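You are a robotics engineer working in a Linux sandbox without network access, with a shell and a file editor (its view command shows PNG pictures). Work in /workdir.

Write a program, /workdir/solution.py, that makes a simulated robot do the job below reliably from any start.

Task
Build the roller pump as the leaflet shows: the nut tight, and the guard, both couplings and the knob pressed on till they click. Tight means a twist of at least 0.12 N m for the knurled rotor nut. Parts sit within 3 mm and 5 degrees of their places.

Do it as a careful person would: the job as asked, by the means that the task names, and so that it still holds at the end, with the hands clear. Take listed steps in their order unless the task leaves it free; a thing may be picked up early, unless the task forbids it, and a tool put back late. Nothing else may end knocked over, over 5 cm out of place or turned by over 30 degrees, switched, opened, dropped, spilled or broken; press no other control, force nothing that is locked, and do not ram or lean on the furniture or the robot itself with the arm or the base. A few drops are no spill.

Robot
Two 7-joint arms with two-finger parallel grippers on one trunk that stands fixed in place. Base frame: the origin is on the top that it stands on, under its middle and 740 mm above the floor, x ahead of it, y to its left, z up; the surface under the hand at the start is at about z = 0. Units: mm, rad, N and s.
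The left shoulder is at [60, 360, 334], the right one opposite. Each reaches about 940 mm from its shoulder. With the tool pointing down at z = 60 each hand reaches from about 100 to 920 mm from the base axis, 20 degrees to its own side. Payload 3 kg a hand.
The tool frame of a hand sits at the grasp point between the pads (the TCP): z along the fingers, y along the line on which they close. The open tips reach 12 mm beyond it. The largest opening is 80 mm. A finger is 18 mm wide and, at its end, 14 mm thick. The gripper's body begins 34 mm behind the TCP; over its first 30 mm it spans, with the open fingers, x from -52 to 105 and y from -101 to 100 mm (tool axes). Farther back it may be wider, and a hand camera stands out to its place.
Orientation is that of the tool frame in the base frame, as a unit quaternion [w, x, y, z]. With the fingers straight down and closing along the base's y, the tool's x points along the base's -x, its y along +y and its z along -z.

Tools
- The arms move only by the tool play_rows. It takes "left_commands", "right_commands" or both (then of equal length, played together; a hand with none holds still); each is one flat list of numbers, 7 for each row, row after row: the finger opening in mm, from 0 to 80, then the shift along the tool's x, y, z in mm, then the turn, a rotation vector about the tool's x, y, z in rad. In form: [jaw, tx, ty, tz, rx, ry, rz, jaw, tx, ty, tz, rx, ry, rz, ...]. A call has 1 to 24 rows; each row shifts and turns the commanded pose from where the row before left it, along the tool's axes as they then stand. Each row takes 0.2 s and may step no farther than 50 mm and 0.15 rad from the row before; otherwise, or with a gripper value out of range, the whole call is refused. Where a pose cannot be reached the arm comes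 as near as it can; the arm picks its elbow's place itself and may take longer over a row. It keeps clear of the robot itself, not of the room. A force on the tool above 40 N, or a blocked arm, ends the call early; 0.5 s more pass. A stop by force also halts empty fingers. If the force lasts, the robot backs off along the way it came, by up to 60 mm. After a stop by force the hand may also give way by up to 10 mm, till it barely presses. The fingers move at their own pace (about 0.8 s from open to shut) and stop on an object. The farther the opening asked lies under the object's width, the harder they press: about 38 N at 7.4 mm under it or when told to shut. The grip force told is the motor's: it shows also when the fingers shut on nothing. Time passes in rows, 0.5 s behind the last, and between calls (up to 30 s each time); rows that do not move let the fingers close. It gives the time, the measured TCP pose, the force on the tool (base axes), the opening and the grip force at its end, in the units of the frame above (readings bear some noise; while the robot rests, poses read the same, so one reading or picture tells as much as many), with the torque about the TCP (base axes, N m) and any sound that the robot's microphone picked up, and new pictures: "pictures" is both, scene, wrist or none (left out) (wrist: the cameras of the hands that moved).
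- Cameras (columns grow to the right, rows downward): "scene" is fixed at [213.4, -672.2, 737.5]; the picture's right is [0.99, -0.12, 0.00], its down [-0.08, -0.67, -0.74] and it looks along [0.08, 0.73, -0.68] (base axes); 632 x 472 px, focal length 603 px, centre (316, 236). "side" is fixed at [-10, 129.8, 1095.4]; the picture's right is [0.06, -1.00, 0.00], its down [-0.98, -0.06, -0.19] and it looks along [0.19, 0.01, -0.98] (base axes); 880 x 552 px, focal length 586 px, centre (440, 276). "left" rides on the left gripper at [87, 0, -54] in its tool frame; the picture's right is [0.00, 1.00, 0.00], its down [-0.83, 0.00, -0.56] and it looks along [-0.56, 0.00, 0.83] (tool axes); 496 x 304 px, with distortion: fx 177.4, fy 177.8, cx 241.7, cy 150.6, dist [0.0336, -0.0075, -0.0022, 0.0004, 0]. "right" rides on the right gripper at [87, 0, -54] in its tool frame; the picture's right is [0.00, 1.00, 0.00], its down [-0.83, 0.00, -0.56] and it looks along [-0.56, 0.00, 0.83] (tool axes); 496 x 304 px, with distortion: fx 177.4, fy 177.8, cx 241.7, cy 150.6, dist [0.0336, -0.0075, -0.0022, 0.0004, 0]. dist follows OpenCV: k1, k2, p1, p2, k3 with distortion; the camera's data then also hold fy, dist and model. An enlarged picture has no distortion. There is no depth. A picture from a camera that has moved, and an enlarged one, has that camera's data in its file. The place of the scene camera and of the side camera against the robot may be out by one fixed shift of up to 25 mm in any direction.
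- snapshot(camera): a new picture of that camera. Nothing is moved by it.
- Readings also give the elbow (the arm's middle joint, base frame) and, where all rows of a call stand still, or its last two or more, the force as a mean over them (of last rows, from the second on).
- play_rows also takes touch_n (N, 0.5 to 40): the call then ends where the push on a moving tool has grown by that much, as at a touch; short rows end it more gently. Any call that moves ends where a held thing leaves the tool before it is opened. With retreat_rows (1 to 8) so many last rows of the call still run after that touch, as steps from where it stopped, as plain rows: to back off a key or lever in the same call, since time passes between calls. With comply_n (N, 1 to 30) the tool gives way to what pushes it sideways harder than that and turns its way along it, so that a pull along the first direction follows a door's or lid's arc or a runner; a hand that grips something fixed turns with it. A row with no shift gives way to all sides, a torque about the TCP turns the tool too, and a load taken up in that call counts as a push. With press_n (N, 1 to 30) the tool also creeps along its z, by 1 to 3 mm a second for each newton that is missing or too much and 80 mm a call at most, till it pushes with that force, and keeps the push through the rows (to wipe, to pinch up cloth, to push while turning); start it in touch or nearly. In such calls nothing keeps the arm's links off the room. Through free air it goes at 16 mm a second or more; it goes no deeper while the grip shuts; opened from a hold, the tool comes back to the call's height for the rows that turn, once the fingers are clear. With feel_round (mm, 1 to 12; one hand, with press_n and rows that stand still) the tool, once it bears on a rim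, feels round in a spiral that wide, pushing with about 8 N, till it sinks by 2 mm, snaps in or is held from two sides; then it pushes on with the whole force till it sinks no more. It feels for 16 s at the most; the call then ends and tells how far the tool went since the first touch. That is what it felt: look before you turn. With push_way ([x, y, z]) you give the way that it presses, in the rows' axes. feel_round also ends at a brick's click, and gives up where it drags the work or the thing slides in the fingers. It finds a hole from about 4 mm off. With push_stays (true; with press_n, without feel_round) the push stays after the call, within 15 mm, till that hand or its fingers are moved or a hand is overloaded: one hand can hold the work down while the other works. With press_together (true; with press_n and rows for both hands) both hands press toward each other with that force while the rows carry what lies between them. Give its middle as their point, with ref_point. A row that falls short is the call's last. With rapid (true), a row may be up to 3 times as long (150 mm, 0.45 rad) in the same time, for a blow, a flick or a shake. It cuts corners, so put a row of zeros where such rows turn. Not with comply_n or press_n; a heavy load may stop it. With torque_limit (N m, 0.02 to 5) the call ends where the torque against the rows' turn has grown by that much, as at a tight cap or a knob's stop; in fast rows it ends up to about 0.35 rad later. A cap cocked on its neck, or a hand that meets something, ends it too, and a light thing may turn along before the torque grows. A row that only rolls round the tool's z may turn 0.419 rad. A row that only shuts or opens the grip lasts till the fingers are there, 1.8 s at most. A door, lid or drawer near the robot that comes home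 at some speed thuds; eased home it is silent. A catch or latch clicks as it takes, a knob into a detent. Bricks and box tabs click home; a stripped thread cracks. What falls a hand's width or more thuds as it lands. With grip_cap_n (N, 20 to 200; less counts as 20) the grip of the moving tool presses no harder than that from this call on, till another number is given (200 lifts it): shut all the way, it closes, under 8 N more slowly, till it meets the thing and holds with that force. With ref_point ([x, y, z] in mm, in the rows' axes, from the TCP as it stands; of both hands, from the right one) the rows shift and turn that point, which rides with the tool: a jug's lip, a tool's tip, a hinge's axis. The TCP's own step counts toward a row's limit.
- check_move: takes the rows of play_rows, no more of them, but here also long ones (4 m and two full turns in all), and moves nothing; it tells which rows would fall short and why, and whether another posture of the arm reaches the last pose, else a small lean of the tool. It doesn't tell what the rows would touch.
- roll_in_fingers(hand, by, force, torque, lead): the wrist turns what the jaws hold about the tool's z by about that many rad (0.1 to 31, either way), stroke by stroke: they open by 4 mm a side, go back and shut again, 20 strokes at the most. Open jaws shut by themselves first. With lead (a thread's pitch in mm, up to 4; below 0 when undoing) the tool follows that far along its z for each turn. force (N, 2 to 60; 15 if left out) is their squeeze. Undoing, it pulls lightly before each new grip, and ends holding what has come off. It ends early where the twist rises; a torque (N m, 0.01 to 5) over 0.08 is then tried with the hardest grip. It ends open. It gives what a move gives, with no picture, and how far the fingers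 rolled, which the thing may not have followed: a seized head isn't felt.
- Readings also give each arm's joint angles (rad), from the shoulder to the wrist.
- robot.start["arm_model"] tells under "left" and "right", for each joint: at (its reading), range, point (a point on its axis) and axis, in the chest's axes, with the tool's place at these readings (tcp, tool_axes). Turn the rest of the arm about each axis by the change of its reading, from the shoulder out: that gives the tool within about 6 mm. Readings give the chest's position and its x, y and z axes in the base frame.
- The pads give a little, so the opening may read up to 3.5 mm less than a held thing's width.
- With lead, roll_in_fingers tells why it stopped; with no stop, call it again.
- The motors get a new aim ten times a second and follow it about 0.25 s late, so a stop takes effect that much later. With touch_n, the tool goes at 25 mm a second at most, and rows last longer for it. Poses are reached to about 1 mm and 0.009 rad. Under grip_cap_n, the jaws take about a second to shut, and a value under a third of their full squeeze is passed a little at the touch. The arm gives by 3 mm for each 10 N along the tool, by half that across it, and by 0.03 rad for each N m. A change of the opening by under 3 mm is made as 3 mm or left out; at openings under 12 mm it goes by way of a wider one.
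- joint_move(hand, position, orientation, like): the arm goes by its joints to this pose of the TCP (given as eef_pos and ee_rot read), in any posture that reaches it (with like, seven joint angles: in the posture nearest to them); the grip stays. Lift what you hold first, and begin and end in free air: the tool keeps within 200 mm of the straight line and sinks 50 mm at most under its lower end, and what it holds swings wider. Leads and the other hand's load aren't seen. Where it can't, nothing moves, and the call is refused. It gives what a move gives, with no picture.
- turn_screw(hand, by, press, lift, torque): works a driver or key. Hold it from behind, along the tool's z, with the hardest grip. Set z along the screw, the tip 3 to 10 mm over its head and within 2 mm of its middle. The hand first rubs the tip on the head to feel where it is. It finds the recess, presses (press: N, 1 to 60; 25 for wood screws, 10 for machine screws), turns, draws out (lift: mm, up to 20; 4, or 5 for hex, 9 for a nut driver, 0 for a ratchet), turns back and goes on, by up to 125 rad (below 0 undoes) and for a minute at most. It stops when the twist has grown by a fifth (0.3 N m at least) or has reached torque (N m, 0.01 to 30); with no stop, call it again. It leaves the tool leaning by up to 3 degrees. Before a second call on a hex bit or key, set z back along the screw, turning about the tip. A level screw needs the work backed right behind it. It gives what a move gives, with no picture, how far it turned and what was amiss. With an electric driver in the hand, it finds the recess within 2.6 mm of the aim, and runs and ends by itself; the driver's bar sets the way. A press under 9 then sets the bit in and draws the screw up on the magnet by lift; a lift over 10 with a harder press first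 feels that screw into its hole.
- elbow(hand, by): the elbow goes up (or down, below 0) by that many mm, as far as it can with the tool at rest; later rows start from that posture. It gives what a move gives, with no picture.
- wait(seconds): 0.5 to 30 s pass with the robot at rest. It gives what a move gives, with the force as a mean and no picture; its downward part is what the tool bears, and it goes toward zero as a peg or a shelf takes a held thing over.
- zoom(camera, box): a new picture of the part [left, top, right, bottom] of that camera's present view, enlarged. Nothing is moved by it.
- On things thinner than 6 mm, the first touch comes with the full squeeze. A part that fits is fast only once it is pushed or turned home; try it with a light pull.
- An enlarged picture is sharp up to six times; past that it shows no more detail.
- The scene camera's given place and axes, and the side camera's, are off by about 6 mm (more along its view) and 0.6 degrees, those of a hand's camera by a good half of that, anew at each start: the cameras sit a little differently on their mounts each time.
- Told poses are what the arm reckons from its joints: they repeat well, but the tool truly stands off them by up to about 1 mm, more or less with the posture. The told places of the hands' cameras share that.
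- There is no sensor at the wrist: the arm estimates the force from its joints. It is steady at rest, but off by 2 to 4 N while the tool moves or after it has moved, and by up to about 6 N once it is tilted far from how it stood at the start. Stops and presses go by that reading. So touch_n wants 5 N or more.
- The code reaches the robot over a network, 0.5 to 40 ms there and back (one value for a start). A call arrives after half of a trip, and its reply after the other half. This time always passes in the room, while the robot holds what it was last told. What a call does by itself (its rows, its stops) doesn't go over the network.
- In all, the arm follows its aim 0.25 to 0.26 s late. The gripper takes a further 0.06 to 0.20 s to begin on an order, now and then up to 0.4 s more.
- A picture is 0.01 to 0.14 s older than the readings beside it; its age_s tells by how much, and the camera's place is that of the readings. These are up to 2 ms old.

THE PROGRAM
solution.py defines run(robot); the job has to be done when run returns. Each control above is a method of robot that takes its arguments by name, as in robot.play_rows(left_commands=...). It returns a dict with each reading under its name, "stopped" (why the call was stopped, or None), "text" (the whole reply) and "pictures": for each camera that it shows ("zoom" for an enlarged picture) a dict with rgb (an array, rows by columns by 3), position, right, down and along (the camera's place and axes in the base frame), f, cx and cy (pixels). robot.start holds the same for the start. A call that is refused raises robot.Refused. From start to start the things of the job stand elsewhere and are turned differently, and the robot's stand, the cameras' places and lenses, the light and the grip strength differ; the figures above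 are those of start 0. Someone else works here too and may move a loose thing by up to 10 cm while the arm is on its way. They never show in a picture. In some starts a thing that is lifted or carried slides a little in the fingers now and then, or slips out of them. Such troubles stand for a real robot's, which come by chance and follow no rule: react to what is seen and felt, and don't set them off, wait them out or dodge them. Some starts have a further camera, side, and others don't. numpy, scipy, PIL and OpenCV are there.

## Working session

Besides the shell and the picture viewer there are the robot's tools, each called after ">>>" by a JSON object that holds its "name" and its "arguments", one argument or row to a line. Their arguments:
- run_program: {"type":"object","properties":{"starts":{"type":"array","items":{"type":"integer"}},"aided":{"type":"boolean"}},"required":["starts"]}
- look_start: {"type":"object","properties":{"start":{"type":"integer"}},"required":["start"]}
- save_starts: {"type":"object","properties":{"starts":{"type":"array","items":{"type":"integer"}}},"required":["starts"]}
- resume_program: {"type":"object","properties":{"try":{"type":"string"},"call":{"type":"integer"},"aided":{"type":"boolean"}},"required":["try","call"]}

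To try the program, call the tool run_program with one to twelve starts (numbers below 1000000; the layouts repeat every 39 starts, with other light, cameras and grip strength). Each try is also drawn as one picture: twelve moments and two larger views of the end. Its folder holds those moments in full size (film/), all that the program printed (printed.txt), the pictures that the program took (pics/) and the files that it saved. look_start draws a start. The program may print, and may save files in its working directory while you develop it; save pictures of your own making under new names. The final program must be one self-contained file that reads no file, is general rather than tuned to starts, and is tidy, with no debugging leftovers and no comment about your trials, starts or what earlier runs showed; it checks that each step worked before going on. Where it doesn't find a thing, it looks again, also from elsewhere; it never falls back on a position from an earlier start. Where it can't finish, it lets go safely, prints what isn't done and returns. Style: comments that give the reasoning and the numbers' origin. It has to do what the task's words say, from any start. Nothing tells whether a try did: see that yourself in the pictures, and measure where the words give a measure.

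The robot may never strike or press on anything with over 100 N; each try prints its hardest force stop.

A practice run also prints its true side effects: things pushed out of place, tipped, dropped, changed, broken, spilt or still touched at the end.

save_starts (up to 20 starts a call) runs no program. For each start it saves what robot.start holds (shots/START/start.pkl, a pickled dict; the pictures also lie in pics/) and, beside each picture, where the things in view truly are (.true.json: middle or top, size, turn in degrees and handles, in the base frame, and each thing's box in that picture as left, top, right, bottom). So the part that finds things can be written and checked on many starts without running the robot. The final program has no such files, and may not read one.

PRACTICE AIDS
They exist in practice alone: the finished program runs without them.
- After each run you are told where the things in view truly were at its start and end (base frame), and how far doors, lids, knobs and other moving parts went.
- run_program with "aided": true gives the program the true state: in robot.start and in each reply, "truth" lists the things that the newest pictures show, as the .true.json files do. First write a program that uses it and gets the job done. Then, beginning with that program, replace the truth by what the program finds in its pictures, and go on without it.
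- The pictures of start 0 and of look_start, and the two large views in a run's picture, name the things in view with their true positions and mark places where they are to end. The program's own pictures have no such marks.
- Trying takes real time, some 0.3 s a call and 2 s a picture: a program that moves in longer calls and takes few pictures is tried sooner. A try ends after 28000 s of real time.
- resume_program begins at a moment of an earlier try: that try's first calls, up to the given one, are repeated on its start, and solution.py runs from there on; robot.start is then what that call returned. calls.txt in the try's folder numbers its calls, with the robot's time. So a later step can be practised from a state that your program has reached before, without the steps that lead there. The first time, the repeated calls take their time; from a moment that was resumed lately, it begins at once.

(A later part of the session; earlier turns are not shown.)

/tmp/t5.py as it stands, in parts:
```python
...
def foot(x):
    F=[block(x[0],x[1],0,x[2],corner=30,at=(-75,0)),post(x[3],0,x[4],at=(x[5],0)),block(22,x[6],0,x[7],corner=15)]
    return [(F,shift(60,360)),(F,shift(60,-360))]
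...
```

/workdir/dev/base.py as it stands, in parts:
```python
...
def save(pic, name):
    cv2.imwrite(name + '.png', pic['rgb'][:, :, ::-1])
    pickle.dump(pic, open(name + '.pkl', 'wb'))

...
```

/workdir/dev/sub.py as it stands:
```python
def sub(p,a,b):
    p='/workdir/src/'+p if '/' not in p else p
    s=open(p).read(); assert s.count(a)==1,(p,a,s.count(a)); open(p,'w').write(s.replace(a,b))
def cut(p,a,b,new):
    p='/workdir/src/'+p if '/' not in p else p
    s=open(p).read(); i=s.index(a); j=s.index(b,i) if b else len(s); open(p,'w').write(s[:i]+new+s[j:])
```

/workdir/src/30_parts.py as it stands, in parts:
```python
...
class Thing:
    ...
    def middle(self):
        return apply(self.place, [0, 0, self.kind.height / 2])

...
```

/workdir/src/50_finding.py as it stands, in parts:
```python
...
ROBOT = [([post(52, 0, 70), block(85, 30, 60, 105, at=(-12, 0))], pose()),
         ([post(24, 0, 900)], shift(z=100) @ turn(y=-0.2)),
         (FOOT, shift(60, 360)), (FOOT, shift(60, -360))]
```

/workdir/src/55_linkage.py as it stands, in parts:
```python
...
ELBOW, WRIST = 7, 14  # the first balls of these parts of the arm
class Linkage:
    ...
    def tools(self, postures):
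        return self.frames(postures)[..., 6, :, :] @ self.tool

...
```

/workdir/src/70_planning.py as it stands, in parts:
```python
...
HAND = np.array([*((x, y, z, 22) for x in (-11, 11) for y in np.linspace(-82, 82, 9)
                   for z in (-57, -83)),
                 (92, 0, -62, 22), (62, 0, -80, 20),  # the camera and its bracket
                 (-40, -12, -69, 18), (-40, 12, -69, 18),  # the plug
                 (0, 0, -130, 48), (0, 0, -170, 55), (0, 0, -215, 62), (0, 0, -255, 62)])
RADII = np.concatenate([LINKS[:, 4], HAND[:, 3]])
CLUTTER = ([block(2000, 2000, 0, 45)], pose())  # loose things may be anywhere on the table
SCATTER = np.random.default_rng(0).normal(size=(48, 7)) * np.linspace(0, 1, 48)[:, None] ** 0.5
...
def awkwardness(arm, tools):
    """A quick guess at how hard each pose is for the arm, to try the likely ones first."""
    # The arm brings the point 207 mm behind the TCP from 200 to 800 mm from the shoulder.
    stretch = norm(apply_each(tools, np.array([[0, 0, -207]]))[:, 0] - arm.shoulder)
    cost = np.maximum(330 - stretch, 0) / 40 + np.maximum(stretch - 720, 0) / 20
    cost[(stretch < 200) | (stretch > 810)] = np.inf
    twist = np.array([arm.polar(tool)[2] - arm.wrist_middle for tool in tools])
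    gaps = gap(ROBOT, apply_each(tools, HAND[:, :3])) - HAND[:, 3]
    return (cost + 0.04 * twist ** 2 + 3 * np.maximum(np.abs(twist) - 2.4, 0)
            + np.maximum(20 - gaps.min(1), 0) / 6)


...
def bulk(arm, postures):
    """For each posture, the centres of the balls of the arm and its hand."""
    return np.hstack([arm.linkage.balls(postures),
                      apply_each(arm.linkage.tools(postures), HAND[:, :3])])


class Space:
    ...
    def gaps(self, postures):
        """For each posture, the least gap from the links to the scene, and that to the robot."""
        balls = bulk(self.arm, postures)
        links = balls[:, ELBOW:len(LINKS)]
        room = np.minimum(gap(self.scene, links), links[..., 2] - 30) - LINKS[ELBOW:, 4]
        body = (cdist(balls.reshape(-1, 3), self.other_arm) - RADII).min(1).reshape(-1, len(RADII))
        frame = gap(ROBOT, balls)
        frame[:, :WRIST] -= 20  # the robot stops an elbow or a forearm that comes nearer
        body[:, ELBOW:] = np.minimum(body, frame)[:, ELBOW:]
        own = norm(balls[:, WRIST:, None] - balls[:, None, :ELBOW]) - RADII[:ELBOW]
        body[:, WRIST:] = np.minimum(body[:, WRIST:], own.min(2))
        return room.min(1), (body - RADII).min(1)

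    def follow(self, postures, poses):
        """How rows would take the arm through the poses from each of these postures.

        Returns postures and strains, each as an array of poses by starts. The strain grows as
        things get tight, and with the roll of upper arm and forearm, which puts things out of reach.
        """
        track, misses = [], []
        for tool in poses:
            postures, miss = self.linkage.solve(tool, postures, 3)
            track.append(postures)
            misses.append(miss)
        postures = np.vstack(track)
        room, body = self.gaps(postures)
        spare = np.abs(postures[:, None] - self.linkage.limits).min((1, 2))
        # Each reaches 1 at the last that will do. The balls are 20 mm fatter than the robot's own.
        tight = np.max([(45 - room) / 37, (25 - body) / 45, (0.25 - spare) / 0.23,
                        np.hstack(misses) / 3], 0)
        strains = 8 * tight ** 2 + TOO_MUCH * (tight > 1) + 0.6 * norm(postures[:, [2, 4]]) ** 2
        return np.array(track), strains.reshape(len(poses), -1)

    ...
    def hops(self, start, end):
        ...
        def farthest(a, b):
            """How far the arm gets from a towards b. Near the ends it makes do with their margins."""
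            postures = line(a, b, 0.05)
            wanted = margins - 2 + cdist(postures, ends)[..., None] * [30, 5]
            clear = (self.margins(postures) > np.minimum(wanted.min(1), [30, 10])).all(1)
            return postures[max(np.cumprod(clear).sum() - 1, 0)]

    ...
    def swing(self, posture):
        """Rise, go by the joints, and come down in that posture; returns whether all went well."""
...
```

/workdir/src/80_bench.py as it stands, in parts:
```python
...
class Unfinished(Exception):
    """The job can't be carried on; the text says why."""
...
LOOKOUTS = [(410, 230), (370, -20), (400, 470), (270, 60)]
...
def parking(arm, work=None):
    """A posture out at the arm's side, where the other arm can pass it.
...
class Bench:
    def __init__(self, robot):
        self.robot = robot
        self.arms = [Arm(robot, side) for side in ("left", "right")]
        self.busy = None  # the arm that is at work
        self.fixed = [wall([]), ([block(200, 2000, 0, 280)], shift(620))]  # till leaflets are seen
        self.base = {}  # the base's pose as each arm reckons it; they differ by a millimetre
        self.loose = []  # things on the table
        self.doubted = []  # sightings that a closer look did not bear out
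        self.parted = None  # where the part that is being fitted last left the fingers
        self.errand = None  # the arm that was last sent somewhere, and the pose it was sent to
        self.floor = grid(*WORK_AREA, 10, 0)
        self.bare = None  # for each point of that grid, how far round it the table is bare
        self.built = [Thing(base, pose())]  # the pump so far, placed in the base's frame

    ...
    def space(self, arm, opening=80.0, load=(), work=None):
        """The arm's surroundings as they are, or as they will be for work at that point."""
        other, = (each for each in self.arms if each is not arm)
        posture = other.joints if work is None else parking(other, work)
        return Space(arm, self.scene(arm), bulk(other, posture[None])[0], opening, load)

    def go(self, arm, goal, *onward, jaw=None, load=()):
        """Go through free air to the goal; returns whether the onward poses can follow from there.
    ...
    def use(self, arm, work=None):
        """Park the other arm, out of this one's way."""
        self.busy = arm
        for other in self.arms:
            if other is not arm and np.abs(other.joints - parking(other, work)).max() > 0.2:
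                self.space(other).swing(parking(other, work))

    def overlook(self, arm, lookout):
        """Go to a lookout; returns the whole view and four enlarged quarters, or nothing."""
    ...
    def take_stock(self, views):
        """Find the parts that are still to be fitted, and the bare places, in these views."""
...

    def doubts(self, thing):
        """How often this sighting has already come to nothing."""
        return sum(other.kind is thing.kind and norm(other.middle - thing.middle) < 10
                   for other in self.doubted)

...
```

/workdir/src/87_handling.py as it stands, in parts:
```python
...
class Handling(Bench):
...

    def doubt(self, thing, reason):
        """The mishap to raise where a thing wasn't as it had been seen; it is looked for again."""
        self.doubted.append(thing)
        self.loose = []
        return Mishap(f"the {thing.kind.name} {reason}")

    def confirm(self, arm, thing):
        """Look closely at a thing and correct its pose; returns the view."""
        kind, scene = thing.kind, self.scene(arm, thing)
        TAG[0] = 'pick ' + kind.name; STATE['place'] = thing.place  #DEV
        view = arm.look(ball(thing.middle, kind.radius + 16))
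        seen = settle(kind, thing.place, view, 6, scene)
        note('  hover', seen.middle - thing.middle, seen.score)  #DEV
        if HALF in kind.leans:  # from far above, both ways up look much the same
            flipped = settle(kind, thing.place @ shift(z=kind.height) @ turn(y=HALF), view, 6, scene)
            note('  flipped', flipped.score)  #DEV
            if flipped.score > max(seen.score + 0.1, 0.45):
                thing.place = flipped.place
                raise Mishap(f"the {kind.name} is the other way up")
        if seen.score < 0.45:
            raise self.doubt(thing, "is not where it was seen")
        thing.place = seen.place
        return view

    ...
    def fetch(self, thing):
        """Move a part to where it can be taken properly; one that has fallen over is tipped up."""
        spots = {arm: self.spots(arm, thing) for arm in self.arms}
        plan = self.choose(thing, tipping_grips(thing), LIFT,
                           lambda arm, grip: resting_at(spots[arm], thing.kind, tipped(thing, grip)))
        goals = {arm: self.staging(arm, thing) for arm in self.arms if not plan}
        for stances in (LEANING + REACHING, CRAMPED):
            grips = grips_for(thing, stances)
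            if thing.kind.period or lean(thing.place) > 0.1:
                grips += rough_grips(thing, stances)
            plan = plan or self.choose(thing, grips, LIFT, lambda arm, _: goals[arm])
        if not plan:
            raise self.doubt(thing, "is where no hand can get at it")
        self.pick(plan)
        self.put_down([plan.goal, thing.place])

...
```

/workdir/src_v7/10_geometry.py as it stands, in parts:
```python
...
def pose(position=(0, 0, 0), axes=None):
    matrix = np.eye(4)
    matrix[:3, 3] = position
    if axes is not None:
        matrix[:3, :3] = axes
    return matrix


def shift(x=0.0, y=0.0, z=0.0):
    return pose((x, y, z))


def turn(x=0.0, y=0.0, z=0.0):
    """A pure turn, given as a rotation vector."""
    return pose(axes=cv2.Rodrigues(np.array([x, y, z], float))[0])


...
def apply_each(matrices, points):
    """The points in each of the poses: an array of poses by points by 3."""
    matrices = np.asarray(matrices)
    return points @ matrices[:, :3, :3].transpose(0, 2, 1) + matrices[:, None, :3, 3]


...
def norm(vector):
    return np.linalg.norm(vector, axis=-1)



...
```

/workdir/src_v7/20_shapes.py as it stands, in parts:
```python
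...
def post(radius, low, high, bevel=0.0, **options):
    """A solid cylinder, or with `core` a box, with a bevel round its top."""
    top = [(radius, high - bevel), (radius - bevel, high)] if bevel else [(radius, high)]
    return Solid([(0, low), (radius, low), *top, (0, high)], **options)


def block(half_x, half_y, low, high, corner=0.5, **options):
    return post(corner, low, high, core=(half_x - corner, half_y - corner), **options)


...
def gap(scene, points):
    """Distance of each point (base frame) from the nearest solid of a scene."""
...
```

```bash
cd /workdir && cat src/90_fitting.py src/95_job.py; cat dev/probes.py; cat /tmp/t5.py
```

```text
# ---------------------------------------------------------------------------------------------
# Setting a part on the pump
# ---------------------------------------------------------------------------------------------

@dataclass(eq=False)
class Step:
    kind: Kind
    host: Kind  # the part that it goes on
    seat: tuple  # where it ends, in the host's frame
    gates: tuple  # heights over the seat at which it has to be in line with a pin or a rim
    clicks: bool = False


# In the leaflet's order.
STEPS = [Step(rotor, base, (0, 0, 1.5), (46.7, 23.5)),
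         *(Step(roller, rotor, (*pin, 8), (24.7,)) for pin in PINS),
         Step(plate, rotor, (0, 0, 26.6), (20.1, 6.1)),
         Step(nut, plate, (0, 0, 8), (12.1,)),
         Step(cassette, base, (0, 0, 0), (50, 6)),
         Step(guard, cassette, (0, 0, 34.5), (5,), True),
         Step(knob, base, (*KNOB_SHAFT, 2), (11.5,), True),
         Step(outlet, cassette, (*PORTS[outlet.name], 40.4), (8.4,), True),
         Step(inlet, cassette, (*PORTS[inlet.name], 40.4), (8.4,), True)]
OVER_GATE = 18.0  # a carry ends this far up, in case the part has slid down in the fingers
FIRM = 31.0  # N: a push fit takes up to 30, and the next millimetre still stays under the stop at 40
TWIST = 0.2  # N m for the nut: the 0.12 asked for, and a margin for the wrist's estimate


def refit(solids, place, view, freedom, jumps, scene, about=None):
    """Fit a shape that is most likely where it was, but may have made one of the jumps."""
    near = fit(solids, place, [view], freedom, 1.5, scene, about)
    far = best_of(solids, place, jumps, view, 0.5, scene)
    far = fit(solids, far, [view], freedom, 1.5, scene, about)
    scores = [support(solids, each, [view], scene) for each in (near, far)]
    return (far, scores[1]) if scores[1] > scores[0] + 0.1 else (near, scores[0])


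class Fitting:
    """The carried part on its way from over the pump to its seat."""

    def __init__(self, job, step):
        self.job, self.step, self.kind = job, step, step.kind
        self.plan, self.arm = job.carried, job.carried.arm
        self.host = job.part_of_pump(step.host)
        self.host_place = job.base[self.arm] @ self.host.place
        self.seat = inverse(self.host_place) @ self.plan.goal
        self.tight = self.arm.clicked = False

    def over(self, height):
        return shift(z=height) @ self.host_place @ self.seat

    @property
    def height(self):
        """How far the part is over its seat, if it hasn't moved in the fingers."""
        return (inverse(self.over(0)) @ self.arm.tool @ self.arm.hold)[2, 3]

    @property
    def fast(self):
        return self.arm.clicked if self.step.clicks else self.tight or self.kind is not nut

    def measure(self):
        """See in one picture how the part sits in the fingers and how its host stands."""
        arm, kind, host = self.arm, self.kind, self.host.kind
        TAG[0] = 'gate ' + kind.name; STATE['place'] = self.host_place; STATE['hold'] = arm.hold  #DEV
        view = arm.look(np.vstack([apply(arm.tool @ arm.hold, 1.15 * kind.hull),
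                                   ball(self.over(0)[:3, 3], 30)]))
        others = self.job.scene(arm, self.host)
        # One picture tells distance poorly, so the part is taken to slide only by its weight:
        # downwards, and round the line between the pads.
        pads = view.tool @ shift(z=3)
        jumps = [shift(z=-drop) @ pads @ turn(y=swing) @ inverse(pads)
                 for drop in np.arange(-2, 12, 0.5) for swing in np.arange(-0.3, 0.31, 0.02)]
        held, score = refit(kind.solids, view.tool @ arm.hold, view, (0.4, 0.3, 0.4, 0.005, 0.01, 0.005),
                            jumps, [*others, (host.solids, self.host_place)], pads)
        others.append((kind.solids, held))
        # The rotor has some play on its shaft, and the plate turns with it.
        play = 0.1 if host in (rotor, plate) else 0.005
        jumps = [self.host_place @ turn(z=yaw) @ inverse(self.host_place)
                 for yaw in np.linspace(-2 * play, 2 * play, 21)]
        seen, host_score = refit(host.solids, self.host_place, view, (0.7, 0.7, 0.3, 0, 0, play / 2), jumps, others)
        note('  measure', round(self.height, 1), 'held', (inverse(view.tool) @ held)[:3, 3] - arm.hold[:3, 3], np.degrees(rotation_vector(inverse(view.tool) @ held @ inverse(arm.hold)))[1], score, 'host', seen[:3, 3] - self.host_place[:3, 3], np.degrees(heading(inverse(self.host_place) @ seen)), host_score)  #DEV
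        if score < 0.3:
            raise Mishap(f"the {kind.name} sits badly in the fingers")
        arm.hold, self.host_place = inverse(view.tool) @ held, seen

    def pass_gate(self, gate):
        """Bring the part's hole over the pin, or its rim over the other, and a little way down."""
        for _ in range(3):
            self.job.lower(self.over(gate + 6), 4)
            self.measure()
            self.job.lower(self.over(gate + 2.5), 2)
            self.job.lower(self.over(max(gate - 5, 0)), 1.5)
            note('  passed', gate, (inverse(self.over(0)) @ self.arm.tool @ self.arm.hold)[:3, 3], self.arm.force)  #DEV
            if self.step.clicks:  # a push fit rubs from the start, so only force shows that it's on
                self.arm.push(FIRM)
            elif self.height > gate - 2:
                self.arm.feel_for_hole()
            if self.arm.clicked or self.height < gate - 2:
                return
        raise Mishap(f"the {self.kind.name} did not go on")

    def insert(self):
        self.measure()
        for gate in self.step.gates:
            self.pass_gate(gate)
        if self.kind is plate:
            # The rotor's play is nearly the 5 degrees allowed, so the plate turns it to the middle.
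            askew = wrap(heading(inverse(self.job.base[self.arm]) @ self.host_place), QUARTER)
            self.host_place = self.host_place @ turn(z=-askew)
        if not self.arm.clicked:
            self.fasten()

    def fasten(self):
        """Push the part home. The nut is run down its thread till the wrist feels it tight."""
        arm = self.arm
        self.job.lower(self.over(0), 2)
        arm.push(FIRM if self.step.clicks else TOUCH)
        note('  pressed', (inverse(self.over(0)) @ arm.tool @ arm.hold)[:3, 3], arm.force)  #DEV
        for _ in range(6 if self.kind is nut else 0):  # its 6 turns take three of these calls
            arm.roll(25, TWIST)
            note('  rolled', (inverse(self.over(0)) @ arm.tool @ arm.hold)[:3, 3], arm.width, arm.reply[arm.side + '_moment'])  #DEV
            self.tight = "torque asked" in (arm.reply["stopped"] or "")
            if self.tight:
                break

    def inspect(self):
        """See how far over its seat the part is, if need be from other sides too."""
        def seen_in(view):
            return refit(kind.solids, self.over(0), view, freedom, jumps, self.job.scene(arm))

        arm, kind = self.arm, self.kind
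        freedom = 0.3, 0.3, 2, 0, 0, 0.05 if kind.period else 0
        jumps = [shift(z=z) for z in np.arange(-3, self.step.gates[0], 0.5)]
        TAG[0] = 'check ' + kind.name; STATE['place'] = self.over(0)  #DEV
        place, score = seen_in(arm.look(ball(self.over(kind.height / 2)[:3, 3], kind.radius + 20)))
        note('  check', (inverse(self.over(0)) @ place)[:3, 3], score, self.fast)  #DEV
        if score < 0.45:
            views = self.job.circle(arm, self.over(0)[:3, 3], kind.radius + 20, 3)
            place, score = max(map(seen_in, views), key=lambda seen: seen[1], default=(None, 0))
            note('  check again', score)  #DEV
        if score < 0.45:
            self.job.loose = []
            raise Mishap(f"the {kind.name} is not on its seat")
        return (inverse(self.over(0)) @ place)[2, 3]

    def regrip(self, height):
        """Take hold again of a part that is on its pin, at that height, but isn't home."""
        arm, grip = self.arm, self.plan.grip
        take = self.over(height) @ grip.tool
        if (not self.job.go(arm, shift(z=35) @ take, take, jaw=grip.width + RELEASE + 2)
                or arm.ease(take) and not arm.is_at(take, 2)):
            self.job.loose = []
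            raise Mishap(f"the {self.kind.name} could not be taken hold of again")
        arm.set_jaw(0)
        arm.hold, self.job.carried = inverse(grip.tool), self.plan

    def run(self):
        job, kind = self.job, self.kind
        if not job.carry(self.over(0), self.step.gates[0] + OVER_GATE):
            raise Mishap(f"the {kind.name} could not be carried to its place")
        try:
            self.insert()
        except Mishap:
            if job.carried:  # else it has slipped, and may well have fallen on to its pin
                raise
        for tries_left in (2, 1, 0):
            job.let_go()
            height = self.inspect()
            if height < 2.5 and self.fast:
                break
            if not tries_left:
                job.loose = []
                raise Mishap(f"the {kind.name} would not go home")
            print(f"The {kind.name} is not home yet.")
            self.regrip(height)
            self.fasten()
        if self.host.kind is rotor:
            self.host.place = inverse(job.base[self.arm]) @ self.host_place
        job.built.append(Thing(kind, self.host.place @ self.seat))


# ---------------------------------------------------------------------------------------------
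# The job
# ---------------------------------------------------------------------------------------------

class Job(Handling):
    def seat(self, arm, step):
        return self.base[arm] @ self.part_of_pump(step.host).place @ shift(*step.seat)

    def seats(self, arm, grip, step):
        """The poses in which the step's part may end, and a cost for a hand that leans there."""
        seat = self.seat(arm, step)
        yaws = np.arange(0, WHOLE - 0.01, step.kind.period) if step.kind.period else ROUND
        cost = 2 * (HALF - lean(seat @ grip.tool)) ** 2
        if step.kind is nut and arm not in self.takers:  # screwing needs room to roll the hand
            cost = np.inf
        return np.array([seat @ turn(z=yaw) for yaw in yaws]), cost

    def direct_plan(self, thing, step, most):
        """A plan that brings the part straight to its seat, or None.

        The hand stays upright, but for a lying coupling: that it stands up on the way.
        """
        if thing.lying and thing.kind in (inlet, outlet):
            grips = grips_for(thing, LEANING)
        elif lean(thing.place) < 0.05:
            grips = grips_for(thing, UPRIGHT)
        else:
            return None
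        return self.choose(thing, grips, step.gates[0] + OVER_GATE,
                           lambda arm, grip: self.seats(arm, grip, step), most)

    def carry_out(self, step):
        # Nearer than 330 mm to its own shoulder, a hand that points down can't turn all round.
        self.takers = [arm for arm in self.arms if arm.polar(self.seat(arm, step))[0] > 330]
        self.failed, self.parted = [], None
        for attempt in range(25):
            try:
                note(step.kind.name)  #DEV
                thing = self.seek(step.kind)
                plan = self.direct_plan(thing, step, 14 + 6 * attempt)
                if plan:
                    self.pick(plan)
                    Fitting(self, step).run()
                    return
                self.fetch(thing)
            except (Mishap, self.robot.Refused) as mishap:
                print(f"Trying again: {mishap}.")
                note('  MISHAP', mishap)  #DEV
                self.failed.append(self.errand)
                with contextlib.suppress(Mishap):  # a part that slips now has left the hand too
                    self.free_hands()
        raise Unfinished(f"the {step.kind.name} could not be fitted")


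def run(robot):
    robot = Proxy(robot)  #DEV
    job = Job(robot)
    try:
        job.survey()
        for step in STEPS:
            CHECKPOINT(job, STEPS.index(step))  #DEV
            job.carry_out(step)
    except Unfinished as reason:
        left = ", ".join(step.kind.name for step in STEPS[len(job.built) - 1:])
        print(f"Stopped, since {reason}. Not fitted: {left}.")
    job.use(None)
exec(open('/workdir/dev/lib.py').read())
from mock import Mock
import collections
P=pickle.load(open('/workdir/runs/042_start0/probes.pkl','rb')); ARMS={s:Arm(Mock(0),s) for s in ('left','right')}
for p in P:
    m=re.search(r'\(row (\d+): ([^;]*)',p['text']); p['why']=m and m.group(2); p['k']=int(m.group(1))-p['lead'] if m else len(p['Q'])
    p['kind']='mast' if abs(p['target'][1])<1 else 'own' if (p['target'][1]>0)==(p['side']=='left') else 'other'
def pairs(p,Q):
    arm=ARMS[p['side']]; other=ARMS['left' if p['side']=='right' else 'right']; B=bulk(arm,Q); O=bulk(other,p['other'][None])[0]; out={}
    for j in range(8): out[f'o{j}']=norm(B-O[j])-RADII[j]-RADII
    for j in range(7): g=norm(B-B[:,j:j+1])-RADII[j]-RADII; g[:,:WRIST]=999; out[f's{j}']=g
    for n,(solids,place) in zip(('mf','mast','fl','fr'),ROBOT):
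        for j,s in enumerate(solids): g=gap([([s],place)],B)-RADII; g[:,:ELBOW]=999; out[f'{n[0] if n[0]=="f" else n}{j}'+('' if n[0]!='f' else '')+(n[1] if n[0]=='f' else '')]=g
    return out
def group(i): return 'upper' if i<7 else 'elbow' if i<11 else 'fore' if i<14 else 'wrist' if i<17 else 'hand' if i<53 else 'cam' if i<55 else 'plug' if i<57 else f'fl{i-57}'
if __name__=='__main__':
    print(collections.Counter((p['kind'],p['why'],'early' if p['k']<1 else 'free' if p['k']>=len(p['Q']) else 'hit') for p in P))
    st=collections.defaultdict(list)
    for p in P:
        if p['k']<1 or (p['why'] and 'meet' not in p['why']): continue
        k=min(p['k'],len(p['Q'])-1); d=pairs(p,p['Q'][k:k+1]); n=min(d,key=lambda n:d[n].min()); i=d[n][0].argmin()
        st[(p['kind'],n.rstrip('lr'),group(i),(p['why'] or 'FREE')[-4:])].append(d[n].min())
    for k,v in sorted(st.items()):
        if len(v)>2: print(*k,len(v),np.percentile(v,[0,25,50,75,100]).round())
__name__='x'
exec(open('/workdir/dev/probes.py').read())
from scipy.optimize import minimize
def data(kinds,why=None):
    free,hit=[],[]
    for p in P:
        if p['kind'] not in kinds: continue
        B=bulk(ARMS[p['side']],p['Q'])[:,ELBOW:]; free.append(B[p['k']-1])
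        if p['why'] and (why is None or why in p['why']): hit.append(B[p['k']])
    return np.array(free),np.array(hit)
R=RADII[ELBOW:]
def fitm(model,x0,free,hit,name):
    def g(x,B): return (gap(model(x),B)-R).min(1)
    def loss(x): return np.log1p((np.maximum(-g(x,free),0)/3)**2).sum()+np.log1p((np.maximum(g(x,hit),0)/3)**2).sum()
    r=minimize(loss,x0,method='Powell',options=dict(xtol=0.01,ftol=1e-3)); x=r.x
    print(name,loss(x0).round(),r.fun.round(),x.round(1),'free',np.percentile(g(x,free),[0,5,10,25]).round(),'hit',np.percentile(g(x,hit),[75,90,95,100]).round()); return x
free,hit=data(['mast'])
fitm(lambda x:[([post(x[0],0,x[1]),block(x[2],x[3],x[4],x[5],at=(x[6],0))],pose()),([post(x[7],0,900)],shift(x[8],0,100)@turn(y=-x[9]/100))],np.array([40,70,70,20,60,100,-12,20,-30,10.]),free,hit,'mast')
fitm(lambda x:[([post(x[0],0,x[1])],pose()),([post(x[2],0,900)],shift(x[3],0,0)@turn(y=-x[4]/100))],np.array([40,90,20,-50,0.]),free,hit,'mast2')
free,hit=data(['own','other'],'body')
def foot(x):
    F=[block(x[0],x[1],0,x[2],corner=30,at=(-75,0)),post(x[3],0,x[4],at=(x[5],0)),block(22,x[6],0,x[7],corner=15)]
    return [(F,shift(60,360)),(F,shift(60,-360))]
fitm(foot,np.array([90,80,120,96,150,0,110,30.]),free,hit,'foot')
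```

```bash
cd /workdir && export OMP_NUM_THREADS=1 && python3 dev/build.py dev && cat > /tmp/t6.py <<'E'
__name__='x'
exec(open('/workdir/dev/probes.py').read())
def body_gap(p,Q,KO,oth=12,own_=8,linkoff=20):
    arm=ARMS[p['side']]; other=ARMS['left' if p['side']=='right' else 'right']
    balls=bulk(arm,Q); O=bulk(other,p['other'][None])[0]
    body=(cdist(balls.reshape(-1,3),O)-RADII).min(1).reshape(-1,len(RADII))-oth
    frame=gap(KO,balls)
    body[:,ELBOW:]=np.minimum(body,frame)[:,ELBOW:]
    own=norm(balls[:,WRIST:,None]-balls[:,None,:ELBOW])-RADII[:ELBOW]-own_
    body[:,WRIST:]=np.minimum(body[:,WRIST:],own.min(2))
    return (body-RADII).min(1)
def rep(KO,**k):
    st=collections.defaultdict(list)
    for p in P:
        if p['k']<1 or not p['why'] or 'meet' not in p['why']: continue
        g=body_gap(p,p['Q'][p['k']-1:p['k']+1],KO,**k)
        st[p['kind']].append(g)
    for kind,v in st.items():
        v=np.array(v); print(kind,len(v),'free',np.percentile(v[:,0],[0,10,25,50]).round(),'hit',np.percentile(v[:,1],[50,75,90,95,100]).round())
rep(ROBOT,oth=0,own_=0)
F=[block(80,80,0,15,at=(-80,0)),block(22,95,0,39,corner=15),block(75,60,0,110,corner=30,at=(-75,0)),post(97,0,160),post(60,100,334)]
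KO=[([post(50,0,55),post(32,0,126)],pose()),([post(24,0,900)],shift(z=100)@turn(y=-0.2)),(F,shift(60,360)),(F,shift(60,-360))]
rep(KO)
rep(KO,oth=14,own_=10)
E
python3 /tmp/t6.py
```

```text
other 328 free [-62.  -8.   5.  17.] hit [10. 19. 25. 28. 37.]
own 212 free [-35.  12.  17.  23.] hit [17. 19. 22. 24. 36.]
mast 98 free [-76. -38. -22. -19.] hit [-22. -16. -12. -11.   5.]
other 328 free [-74. -19.  -6.   2.] hit [-5. -1.  4.  7. 25.]
own 212 free [-43.  -7.  -3.   2.] hit [-6. -2.  2. 11. 24.]
mast 98 free [-76. -38. -15.  -6.] hit [-12.  -5.  -1.   2.  20.]
other 328 free [-76. -21.  -7.   2.] hit [-5. -1.  3.  6. 23.]
own 212 free [-45.  -7.  -3.   2.] hit [-6. -2.  2. 11. 24.]
mast 98 free [-76. -38. -15.  -6.] hit [-12.  -5.  -1.   2.  20.]
```

```bash
cd /workdir && python3 -c "
from PIL import Image
a=Image.open('start0/pics/000_side.png').convert('RGB').crop((250,330,650,552)).resize((1000,555))
b=Image.open('start0/pics/000_scene.png').convert('RGB').resize((1000,747))
im=Image.new('RGB',(1000,1302)); im.paste(a,(0,0)); im.paste(b,(0,555)); im.save('view/m.png')"
```

```text
(no output)
```

View /workdir/view/m.png

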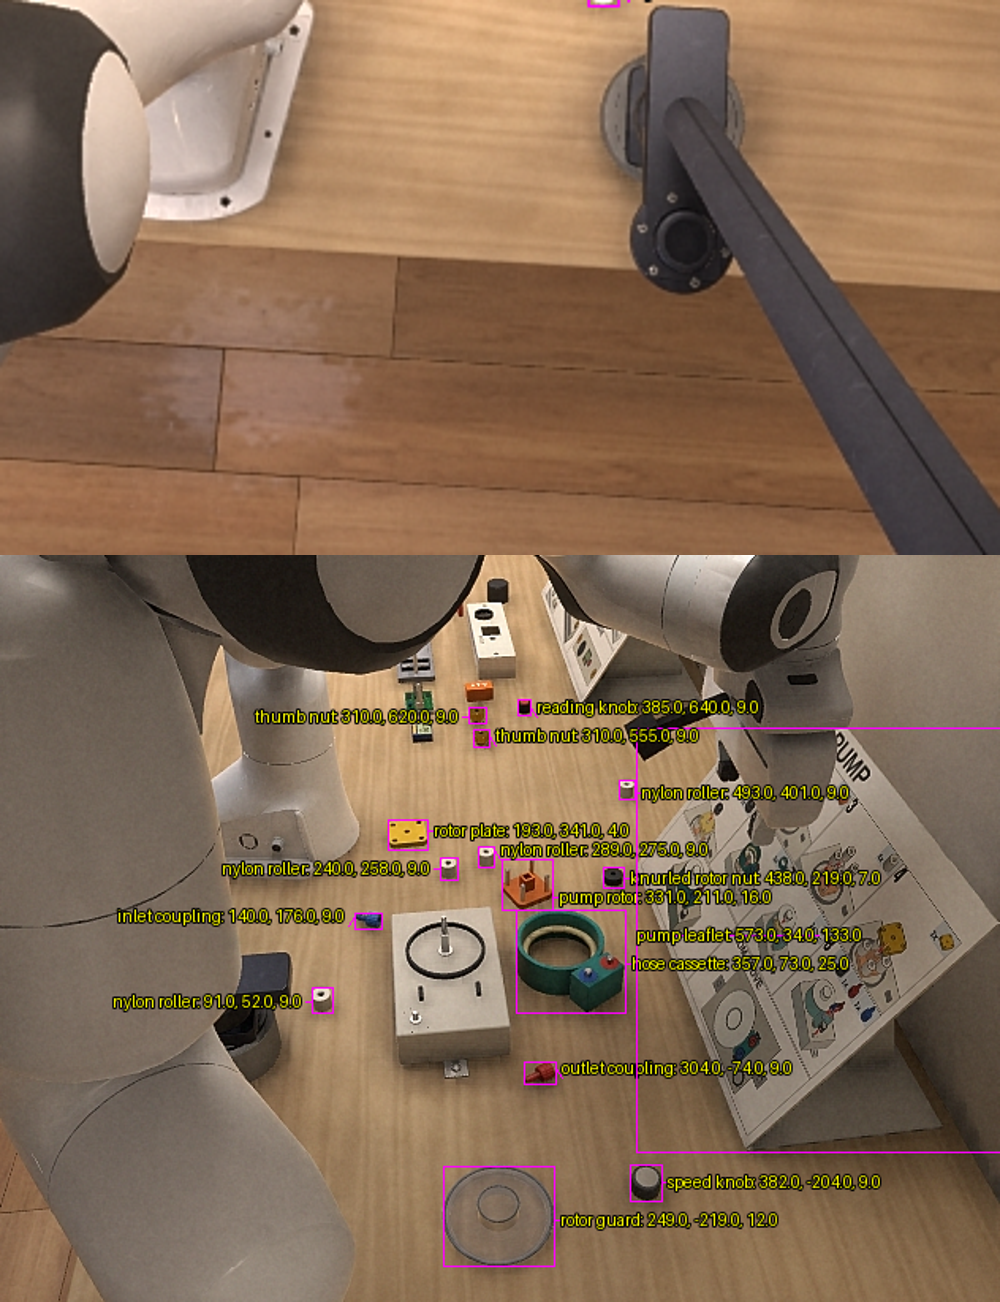

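```bash
cd /workdir && cat dev/sub.py && cat dev/kin.py | head -120
```

```text
def sub(p,a,b):
    p='/workdir/src/'+p if '/' not in p else p
    s=open(p).read(); assert s.count(a)==1,(p,a,s.count(a)); open(p,'w').write(s.replace(a,b))
def cut(p,a,b,new):
    p='/workdir/src/'+p if '/' not in p else p
    s=open(p).read(); i=s.index(a); j=s.index(b,i) if b else len(s); open(p,'w').write(s[:i]+new+s[j:])
"""kin.py LAYOUTS...: the whole job on a kinematic mock, with perception replaced by the truth."""
exec(open('/workdir/dev/lib.py').read().replace("_l = re.match(r' *', _c).group() + (_r.strip() or 'pass') + '\\n'", "_l = re.match(r' *', _c).group() + (_r.strip() or (_c.strip() if re.match(r\" *note\\('  +(plan|go|swing|MISHAP)\", _c) else 'pass')) + '\\n'"))
exec(open('/workdir/dev/layouts.py').read())
from mock import Mock
LOG = []
def note(*a): LOG.append(a)
class Kin(Mock):
    def __init__(s, n):
        Mock.__init__(s, n); s.L = {h: Linkage(s.start, h) for h in ('left', 'right')}; s.hops = 0
        s.aim = {h: pose(s.st[h + '_eef_pos'], s.R(h)) for h in s.L}; s.held = 0
    def put(s, h, q):
        T = s.L[h].tools(q); r = Rotation.from_matrix(T[:3, :3]).as_quat()
        s.st[h + '_eef_pos'] = list(T[:3, 3]); s.st[h + '_ee_rot'] = [r[3], *r[:3]]; s.st[h + '_joint angles'] = list(q)
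    def play_rows(s, pictures='none', **kw):
        s.n += 1
        for h in s.L:
            if h + '_commands' in kw:
                rows = np.reshape(kw[h + '_commands'], (-1, 7)); assert 1 <= len(rows) <= 24; q = np.array([s.st[h + '_joint angles']])
                for r in rows:
                    assert norm(r[1:4]) <= 50 and norm(r[4:]) <= 0.15 and 0 <= r[0] <= 80, r
                    s.aim[h] = moved(s.aim[h], r[1:]); q, miss = s.L[h].solve(s.aim[h], q, 5)
                s.put(h, q[0]); s.st[h + '_gripper_width'] = rows[-1, 0] or s.held
                if miss[0] > 2: s.aim[h] = s.L[h].tools(q[0]); LOG.append(('SHORT', miss[0]))
        return dict(s.st, pictures={}, text='', stopped=None)
    def joint_move(s, hand, position, orientation, like):
        s.hops += 1; s.put(hand, np.array(like)); s.aim[hand] = s.L[hand].tools(np.array(like)); return dict(s.st, pictures={}, text='', stopped=None)
fit = lambda solids, place, *a, **k: place
Arm.look = lambda *a: None
Handling.confirm = lambda *a: None
def fitting_run(self):
    job = self.job
    if not job.carry(self.over(0), self.step.gates[0] + OVER_GATE): raise Mishap('no carry')
    job.lower(self.over(0), 20); job.let_go(); job.world.remove(self.plan.thing)
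    job.built.append(Thing(self.kind, self.host.place @ self.seat))
Fitting.run = fitting_run
_pick, _put = Handling.pick, Handling.put_down
def pick(self, plan): self.robot.held = plan.grip.width - 1; _pick(self, plan)
def put_down(self, goals):
    thing, arm = self.carried.thing, self.carried.arm; lg = self.let_go
    def let_go():
        p = arm.tool @ arm.hold; LOG.append(('FETCH', thing.middle.copy(), p[:3, 3].copy(), arm.side, self.carried.grip, np.arcsin((thing.place @ self.carried.grip.tool)[2, 0])))
        thing.place = upright(*p[:2, 3], 0, heading(p)) if lean(p) < 0.7 else p; lg()
    self.let_go = let_go; _put(self, goals); del self.let_go
def seek(self, kind):
    self.loose = list(self.world); t = [t for t in self.world if t.kind is kind]
    if not t or self.doubts(t[0]): raise Unfinished('no plan')
    return t[0]
Handling.pick, Handling.put_down, Bench.seek = pick, put_down, seek
def make(s, basexy=None):
    kinds = {k.name: k for k in PARTS}; job = Job(Kin(s)); things, leaflets, (x, y) = LAYOUTS[s]
    if basexy: x, y = basexy
    for arm in job.arms:
        arm.move(shift(z=HIGH - arm.aim[2, 3]) @ arm.aim, pose((LOOKOUTS[0][0], arm.shoulder[1], HIGH), arm.aim[:3, :3]))
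    for arm in job.arms: assert job.go(arm, hand_pose((410, arm.outward * 230, HIGH), tilt=0.65), jaw=80)
    P = job.floor.reshape(-1, 3); job.bare = np.minimum(gap(ROBOT, P + 4 * UP), 300).reshape(job.floor.shape[:2])
    job.world = [Thing(kinds[n], np.array(p)) for n, p in things]; job.fixed = [wall(np.array(leaflets))] + [(LEAFLET, np.array(p)) for p in leaflets]
    job.base = {a: upright(x, y, 46, -np.pi / 2) for a in job.arms}
    return job
def whole(s, basexy=None):
    import io; t0 = time.time(); LOG.clear(); job = make(s, basexy); out = []
    for arm in job.arms:
        job.use(arm); n = len(job.circle(arm, apply(job.base[arm], (15, 0, 0)), 85, 6))
        if n < 6: out.append(f'circle {arm.side} {n}')
    swings = lambda log: sum(a[0].strip() == 'swing' for a in log); first = swings(LOG)
    for step in STEPS:
        k = len(LOG); name = step.kind.name[:3]
        try:
            with contextlib.redirect_stdout(io.StringIO()): job.carry_out(step)
        except Unfinished as e:
            t = [t for t in job.world if t.kind is step.kind]
            if t: out.append(f'FAIL {name} {t[0].middle[:2].round()}'); job.world.remove(t[0])
            job.built.append(Thing(step.kind, job.part_of_pump(step.host).place @ shift(*step.seat)))
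        for a in LOG[k:]:
            if a[0] == 'FETCH': out.append(f'{name}({a[1][0]:.0f},{a[1][1]:.0f})>({a[2][0]:.0f},{a[2][1]:.0f}) {a[3][0]} t{a[5]:.2f}{"R" * a[4].rough}')
            if a[0].strip() in ('MISHAP', 'SHORT'): out.append(f'{a[0].strip()} {a[1]}'[:50])
            if a[0].strip() == 'swing' and not a[-1]: out.append('NOSWING ' + name)
            if a[0].strip() == 'plan' and a[1] != 'none' and (a[3] > 12 or a[3] - a[2] > 6): out.append(f'{name} c{a[2]:.0f}+{a[3] - a[2]:.0f}')
    return f'{s} {time.time() - t0:.0f}s sw{swings(LOG)}: ' + '; '.join(out)[:420]
if __name__ == '__main__':
    from multiprocessing import Pool
    which = [int(a) for a in sys.argv[1:]] or range(39)
    with Pool(min(len(which), os.cpu_count())) as pool:
        for line in pool.imap(whole, which): print(line, flush=True)
```

```bash
cd /workdir && export OMP_NUM_THREADS=1 && python3 - <<'E'
exec(open('dev/sub.py').read())
sub('70_planning.py','''CLUTTER = (''','''# The robot refuses a pose that comes nearer than this to an arm's column or to the bar at its foot.
KEEP_OFF = ROBOT + [([post(97, 0, 160), block(22, 95, 0, 39, corner=15)], shift(60, y))
                    for y in (-360, 360)]
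CLUTTER = (''')
sub('70_planning.py','''    gaps = gap(ROBOT, apply_each(tools, HAND[:, :3])) - HAND[:, 3]
    return (cost + 0.04 * twist ** 2 + 3 * np.maximum(np.abs(twist) - 2.4, 0)
            + np.maximum(20 - gaps.min(1), 0) / 6)''','''    gaps = (gap(KEEP_OFF, apply_each(tools, HAND[:, :3])) - HAND[:, 3]).min(1)
    cost[gaps < 0] = np.inf
    return (cost + 0.04 * twist ** 2 + 3 * np.maximum(np.abs(twist) - 2.4, 0)
            + np.maximum(20 - gaps, 0) / 6)''')
cut('70_planning.py','        body = (cdist(balls','        return room.min(1)','''        # The robot keeps its arms 12 mm apart, and a hand 8 mm from its own upper arm.
        body = cdist(balls.reshape(-1, 3), self.other_arm) - RADII - 12
        body = body.min(1).reshape(-1, len(RADII))
        body[:, ELBOW:] = np.minimum(body, gap(KEEP_OFF, balls))[:, ELBOW:]
        own = norm(balls[:, WRIST:, None] - balls[:, None, :ELBOW]) - RADII[:ELBOW] - 8
        body[:, WRIST:] = np.minimum(body[:, WRIST:], own.min(2))
''')
sub('70_planning.py','''        # Each reaches 1 at the last that will do. The balls are 20 mm fatter than the robot's own.
        tight = np.max([(45 - room) / 37, (25 - body) / 45, (0.25 - spare) / 0.23,''','''        # Each of these reaches 1 at the last that will do.
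        tight = np.max([(45 - room) / 37, (35 - body) / 32, (0.25 - spare) / 0.23,''')
sub('70_planning.py','np.minimum(wanted.min(1), [30, 10])','np.minimum(wanted.min(1), [30, 15])')
sub('70_planning.py','cdist(postures, ends)[..., None] * [30, 5]','cdist(postures, ends)[..., None] * [30, 10]')
# doubts
sub('80_bench.py','''        self.doubted = []  # sightings that a closer look did not bear out''','''        self.doubted = []  # sightings that came to nothing, each with the trust that is left in it''')
cut('80_bench.py','    def doubts(self, thing):',None,'''    def trust(self, thing):
        """1 for a fresh sighting, and less for each time that it has already come to nothing."""
        return np.prod([left for other, left in self.doubted
                        if other.kind is thing.kind and norm(other.middle - thing.middle) < 10])

    def seek(self, kind):
        """The likeliest loose part of a kind. While there is none or a doubtful one, look again."""
        def belief(thing):
            near = self.parted is not None and norm(thing.middle[:2] - self.parted[:2]) < 150
            return thing.score * (1.5 if near else 1) * self.trust(thing)

        def best():
            return max((thing for thing in self.loose if thing.kind is kind), key=belief,
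                       default=None)

        views = []
        for lookout in LOOKOUTS:
            if best() and self.trust(best()) > 0.5:
                break
            TAG[0] = 'seek'  #DEV
            for arm in self.arms:
                self.use(arm)
                views += self.overlook(arm, lookout)[1:]
            self.take_stock(views)
        if not best() or self.trust(best()) < 0.02:
            raise Unfinished(f"no {kind.name} was found that could be taken")
        return best()
''')
sub('87_handling.py','''    def doubt(self, thing, reason):
        """The mishap to raise where a thing wasn't as it had been seen; it is looked for again."""
        self.doubted.append(thing)''','''    def doubt(self, thing, reason, trust=0.8):
        """The mishap to raise where a thing wasn't as it had been seen; it is looked for again."""
        self.doubted.append((thing, trust))''')
sub('87_handling.py','''"is not where it was seen")''','''"is not where it was seen", 0.3)''')
sub('87_handling.py','''"is where no hand can get at it")''','''"is where no hand can get at it", 0.55)''')
sub('80_bench.py','''            if other is not arm and np.abs(other.joints - parking(other, work)).max() > 0.2:
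                self.space(other).swing(parking(other, work))''','''            posture = parking(other, work)
            if other is not arm and np.abs(other.joints - posture).max() > 0.2:
                if not self.space(other).swing(posture):
                    self.go(other, other.linkage.tools(posture))''')
sub('/workdir/dev/kin.py','self.doubts(t[0])','self.trust(t[0]) < 1')
E
python3 dev/build.py dev && nproc && time timeout 570 python3 dev/kin.py 8 23 4 19 20 0 16 2 15
```

```text
1
8 60s sw18: rol(252,309)>(420,360) l t0.70; rol c7+6; FAIL nut [ 11. 256.]; MISHAP the nut is where no hand can get at it; gua(202,-531)>(350,180) r t0.70; kno c6+7; kno(40,-229)>(350,140) l t-0.45; inl(319,-388)>(346,49) r t0.55; inl(339,62)>(330,96) r t0.85
23 33s sw20: rol c7+6; gua(210,-314)>(400,-480) r t0.85; out c14+0; out(248,-149)>(370,183) l t-0.25R; inl c7+6; NOSWING inl; MISHAP no carry; inl(455,146)>(429,193) l t0.55; inl c11+4
4 24s sw12: rol c10+4; rol(146,272)>(420,370) l t1.00; out(122,-20)>(220,-203) l t-0.45R; inl(456,-23)>(463,192) l t0.00R
19 40s sw20: rol(26,207)>(410,460) l t0.85; pla(192,282)>(420,-350) r t0.85; inl(405,88)>(389,171) l t0.00R; inl c8+10; SHORT 69.42213058676455; SHORT 80.13858796967139; SHORT 82.87458446047413
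20 53s sw19: rol(348,477)>(400,-50) l t0.30; pla c16+5; pla(191,371)>(380,-60) r t-0.45R; nut(425,413)>(400,-50) l t0.00; gua c6+7; inl c9+8; inl(191,248)>(347,-68) r t0.00R
0 50s sw19: FAIL rol [91. 52.]; MISHAP the roller is where no hand can get at it; pla(193,341)>(420,340) l t1.00; out(307,-73)>(398,-100) l t-0.25; inl(142,175)>(375,-128) r t0.00; inl c10+7; NOSWING inl; MISHAP no carry; inl(369,-142)>(410,-102) l t0.55; inl c9+6
16 28s sw23: FAIL rol [106.  38.]; MISHAP the roller is where no hand can get at it; out c5+7; out(167,-288)>(224,-190) l t-0.45; inl c13+3; inl(189,-55)>(214,-201) l t-0.45R; inl c7+5
2 30s sw15: nut c5+7; kno(327,-468)>(380,60) r t0.30; inl(204,-273)>(391,67) l t0.00R; inl(379,59)>(420,64) l t0.85
15 26s sw18: pla(152,240)>(370,130) r t0.85; FAIL out [108.  -0.]; MISHAP the outlet coupling is where no hand can ge; inl(235,-198)>(360,163) l t0.00R; inl c8+10
real	2m54.193s
user	5m34.218s
sys	0m3.793s
```

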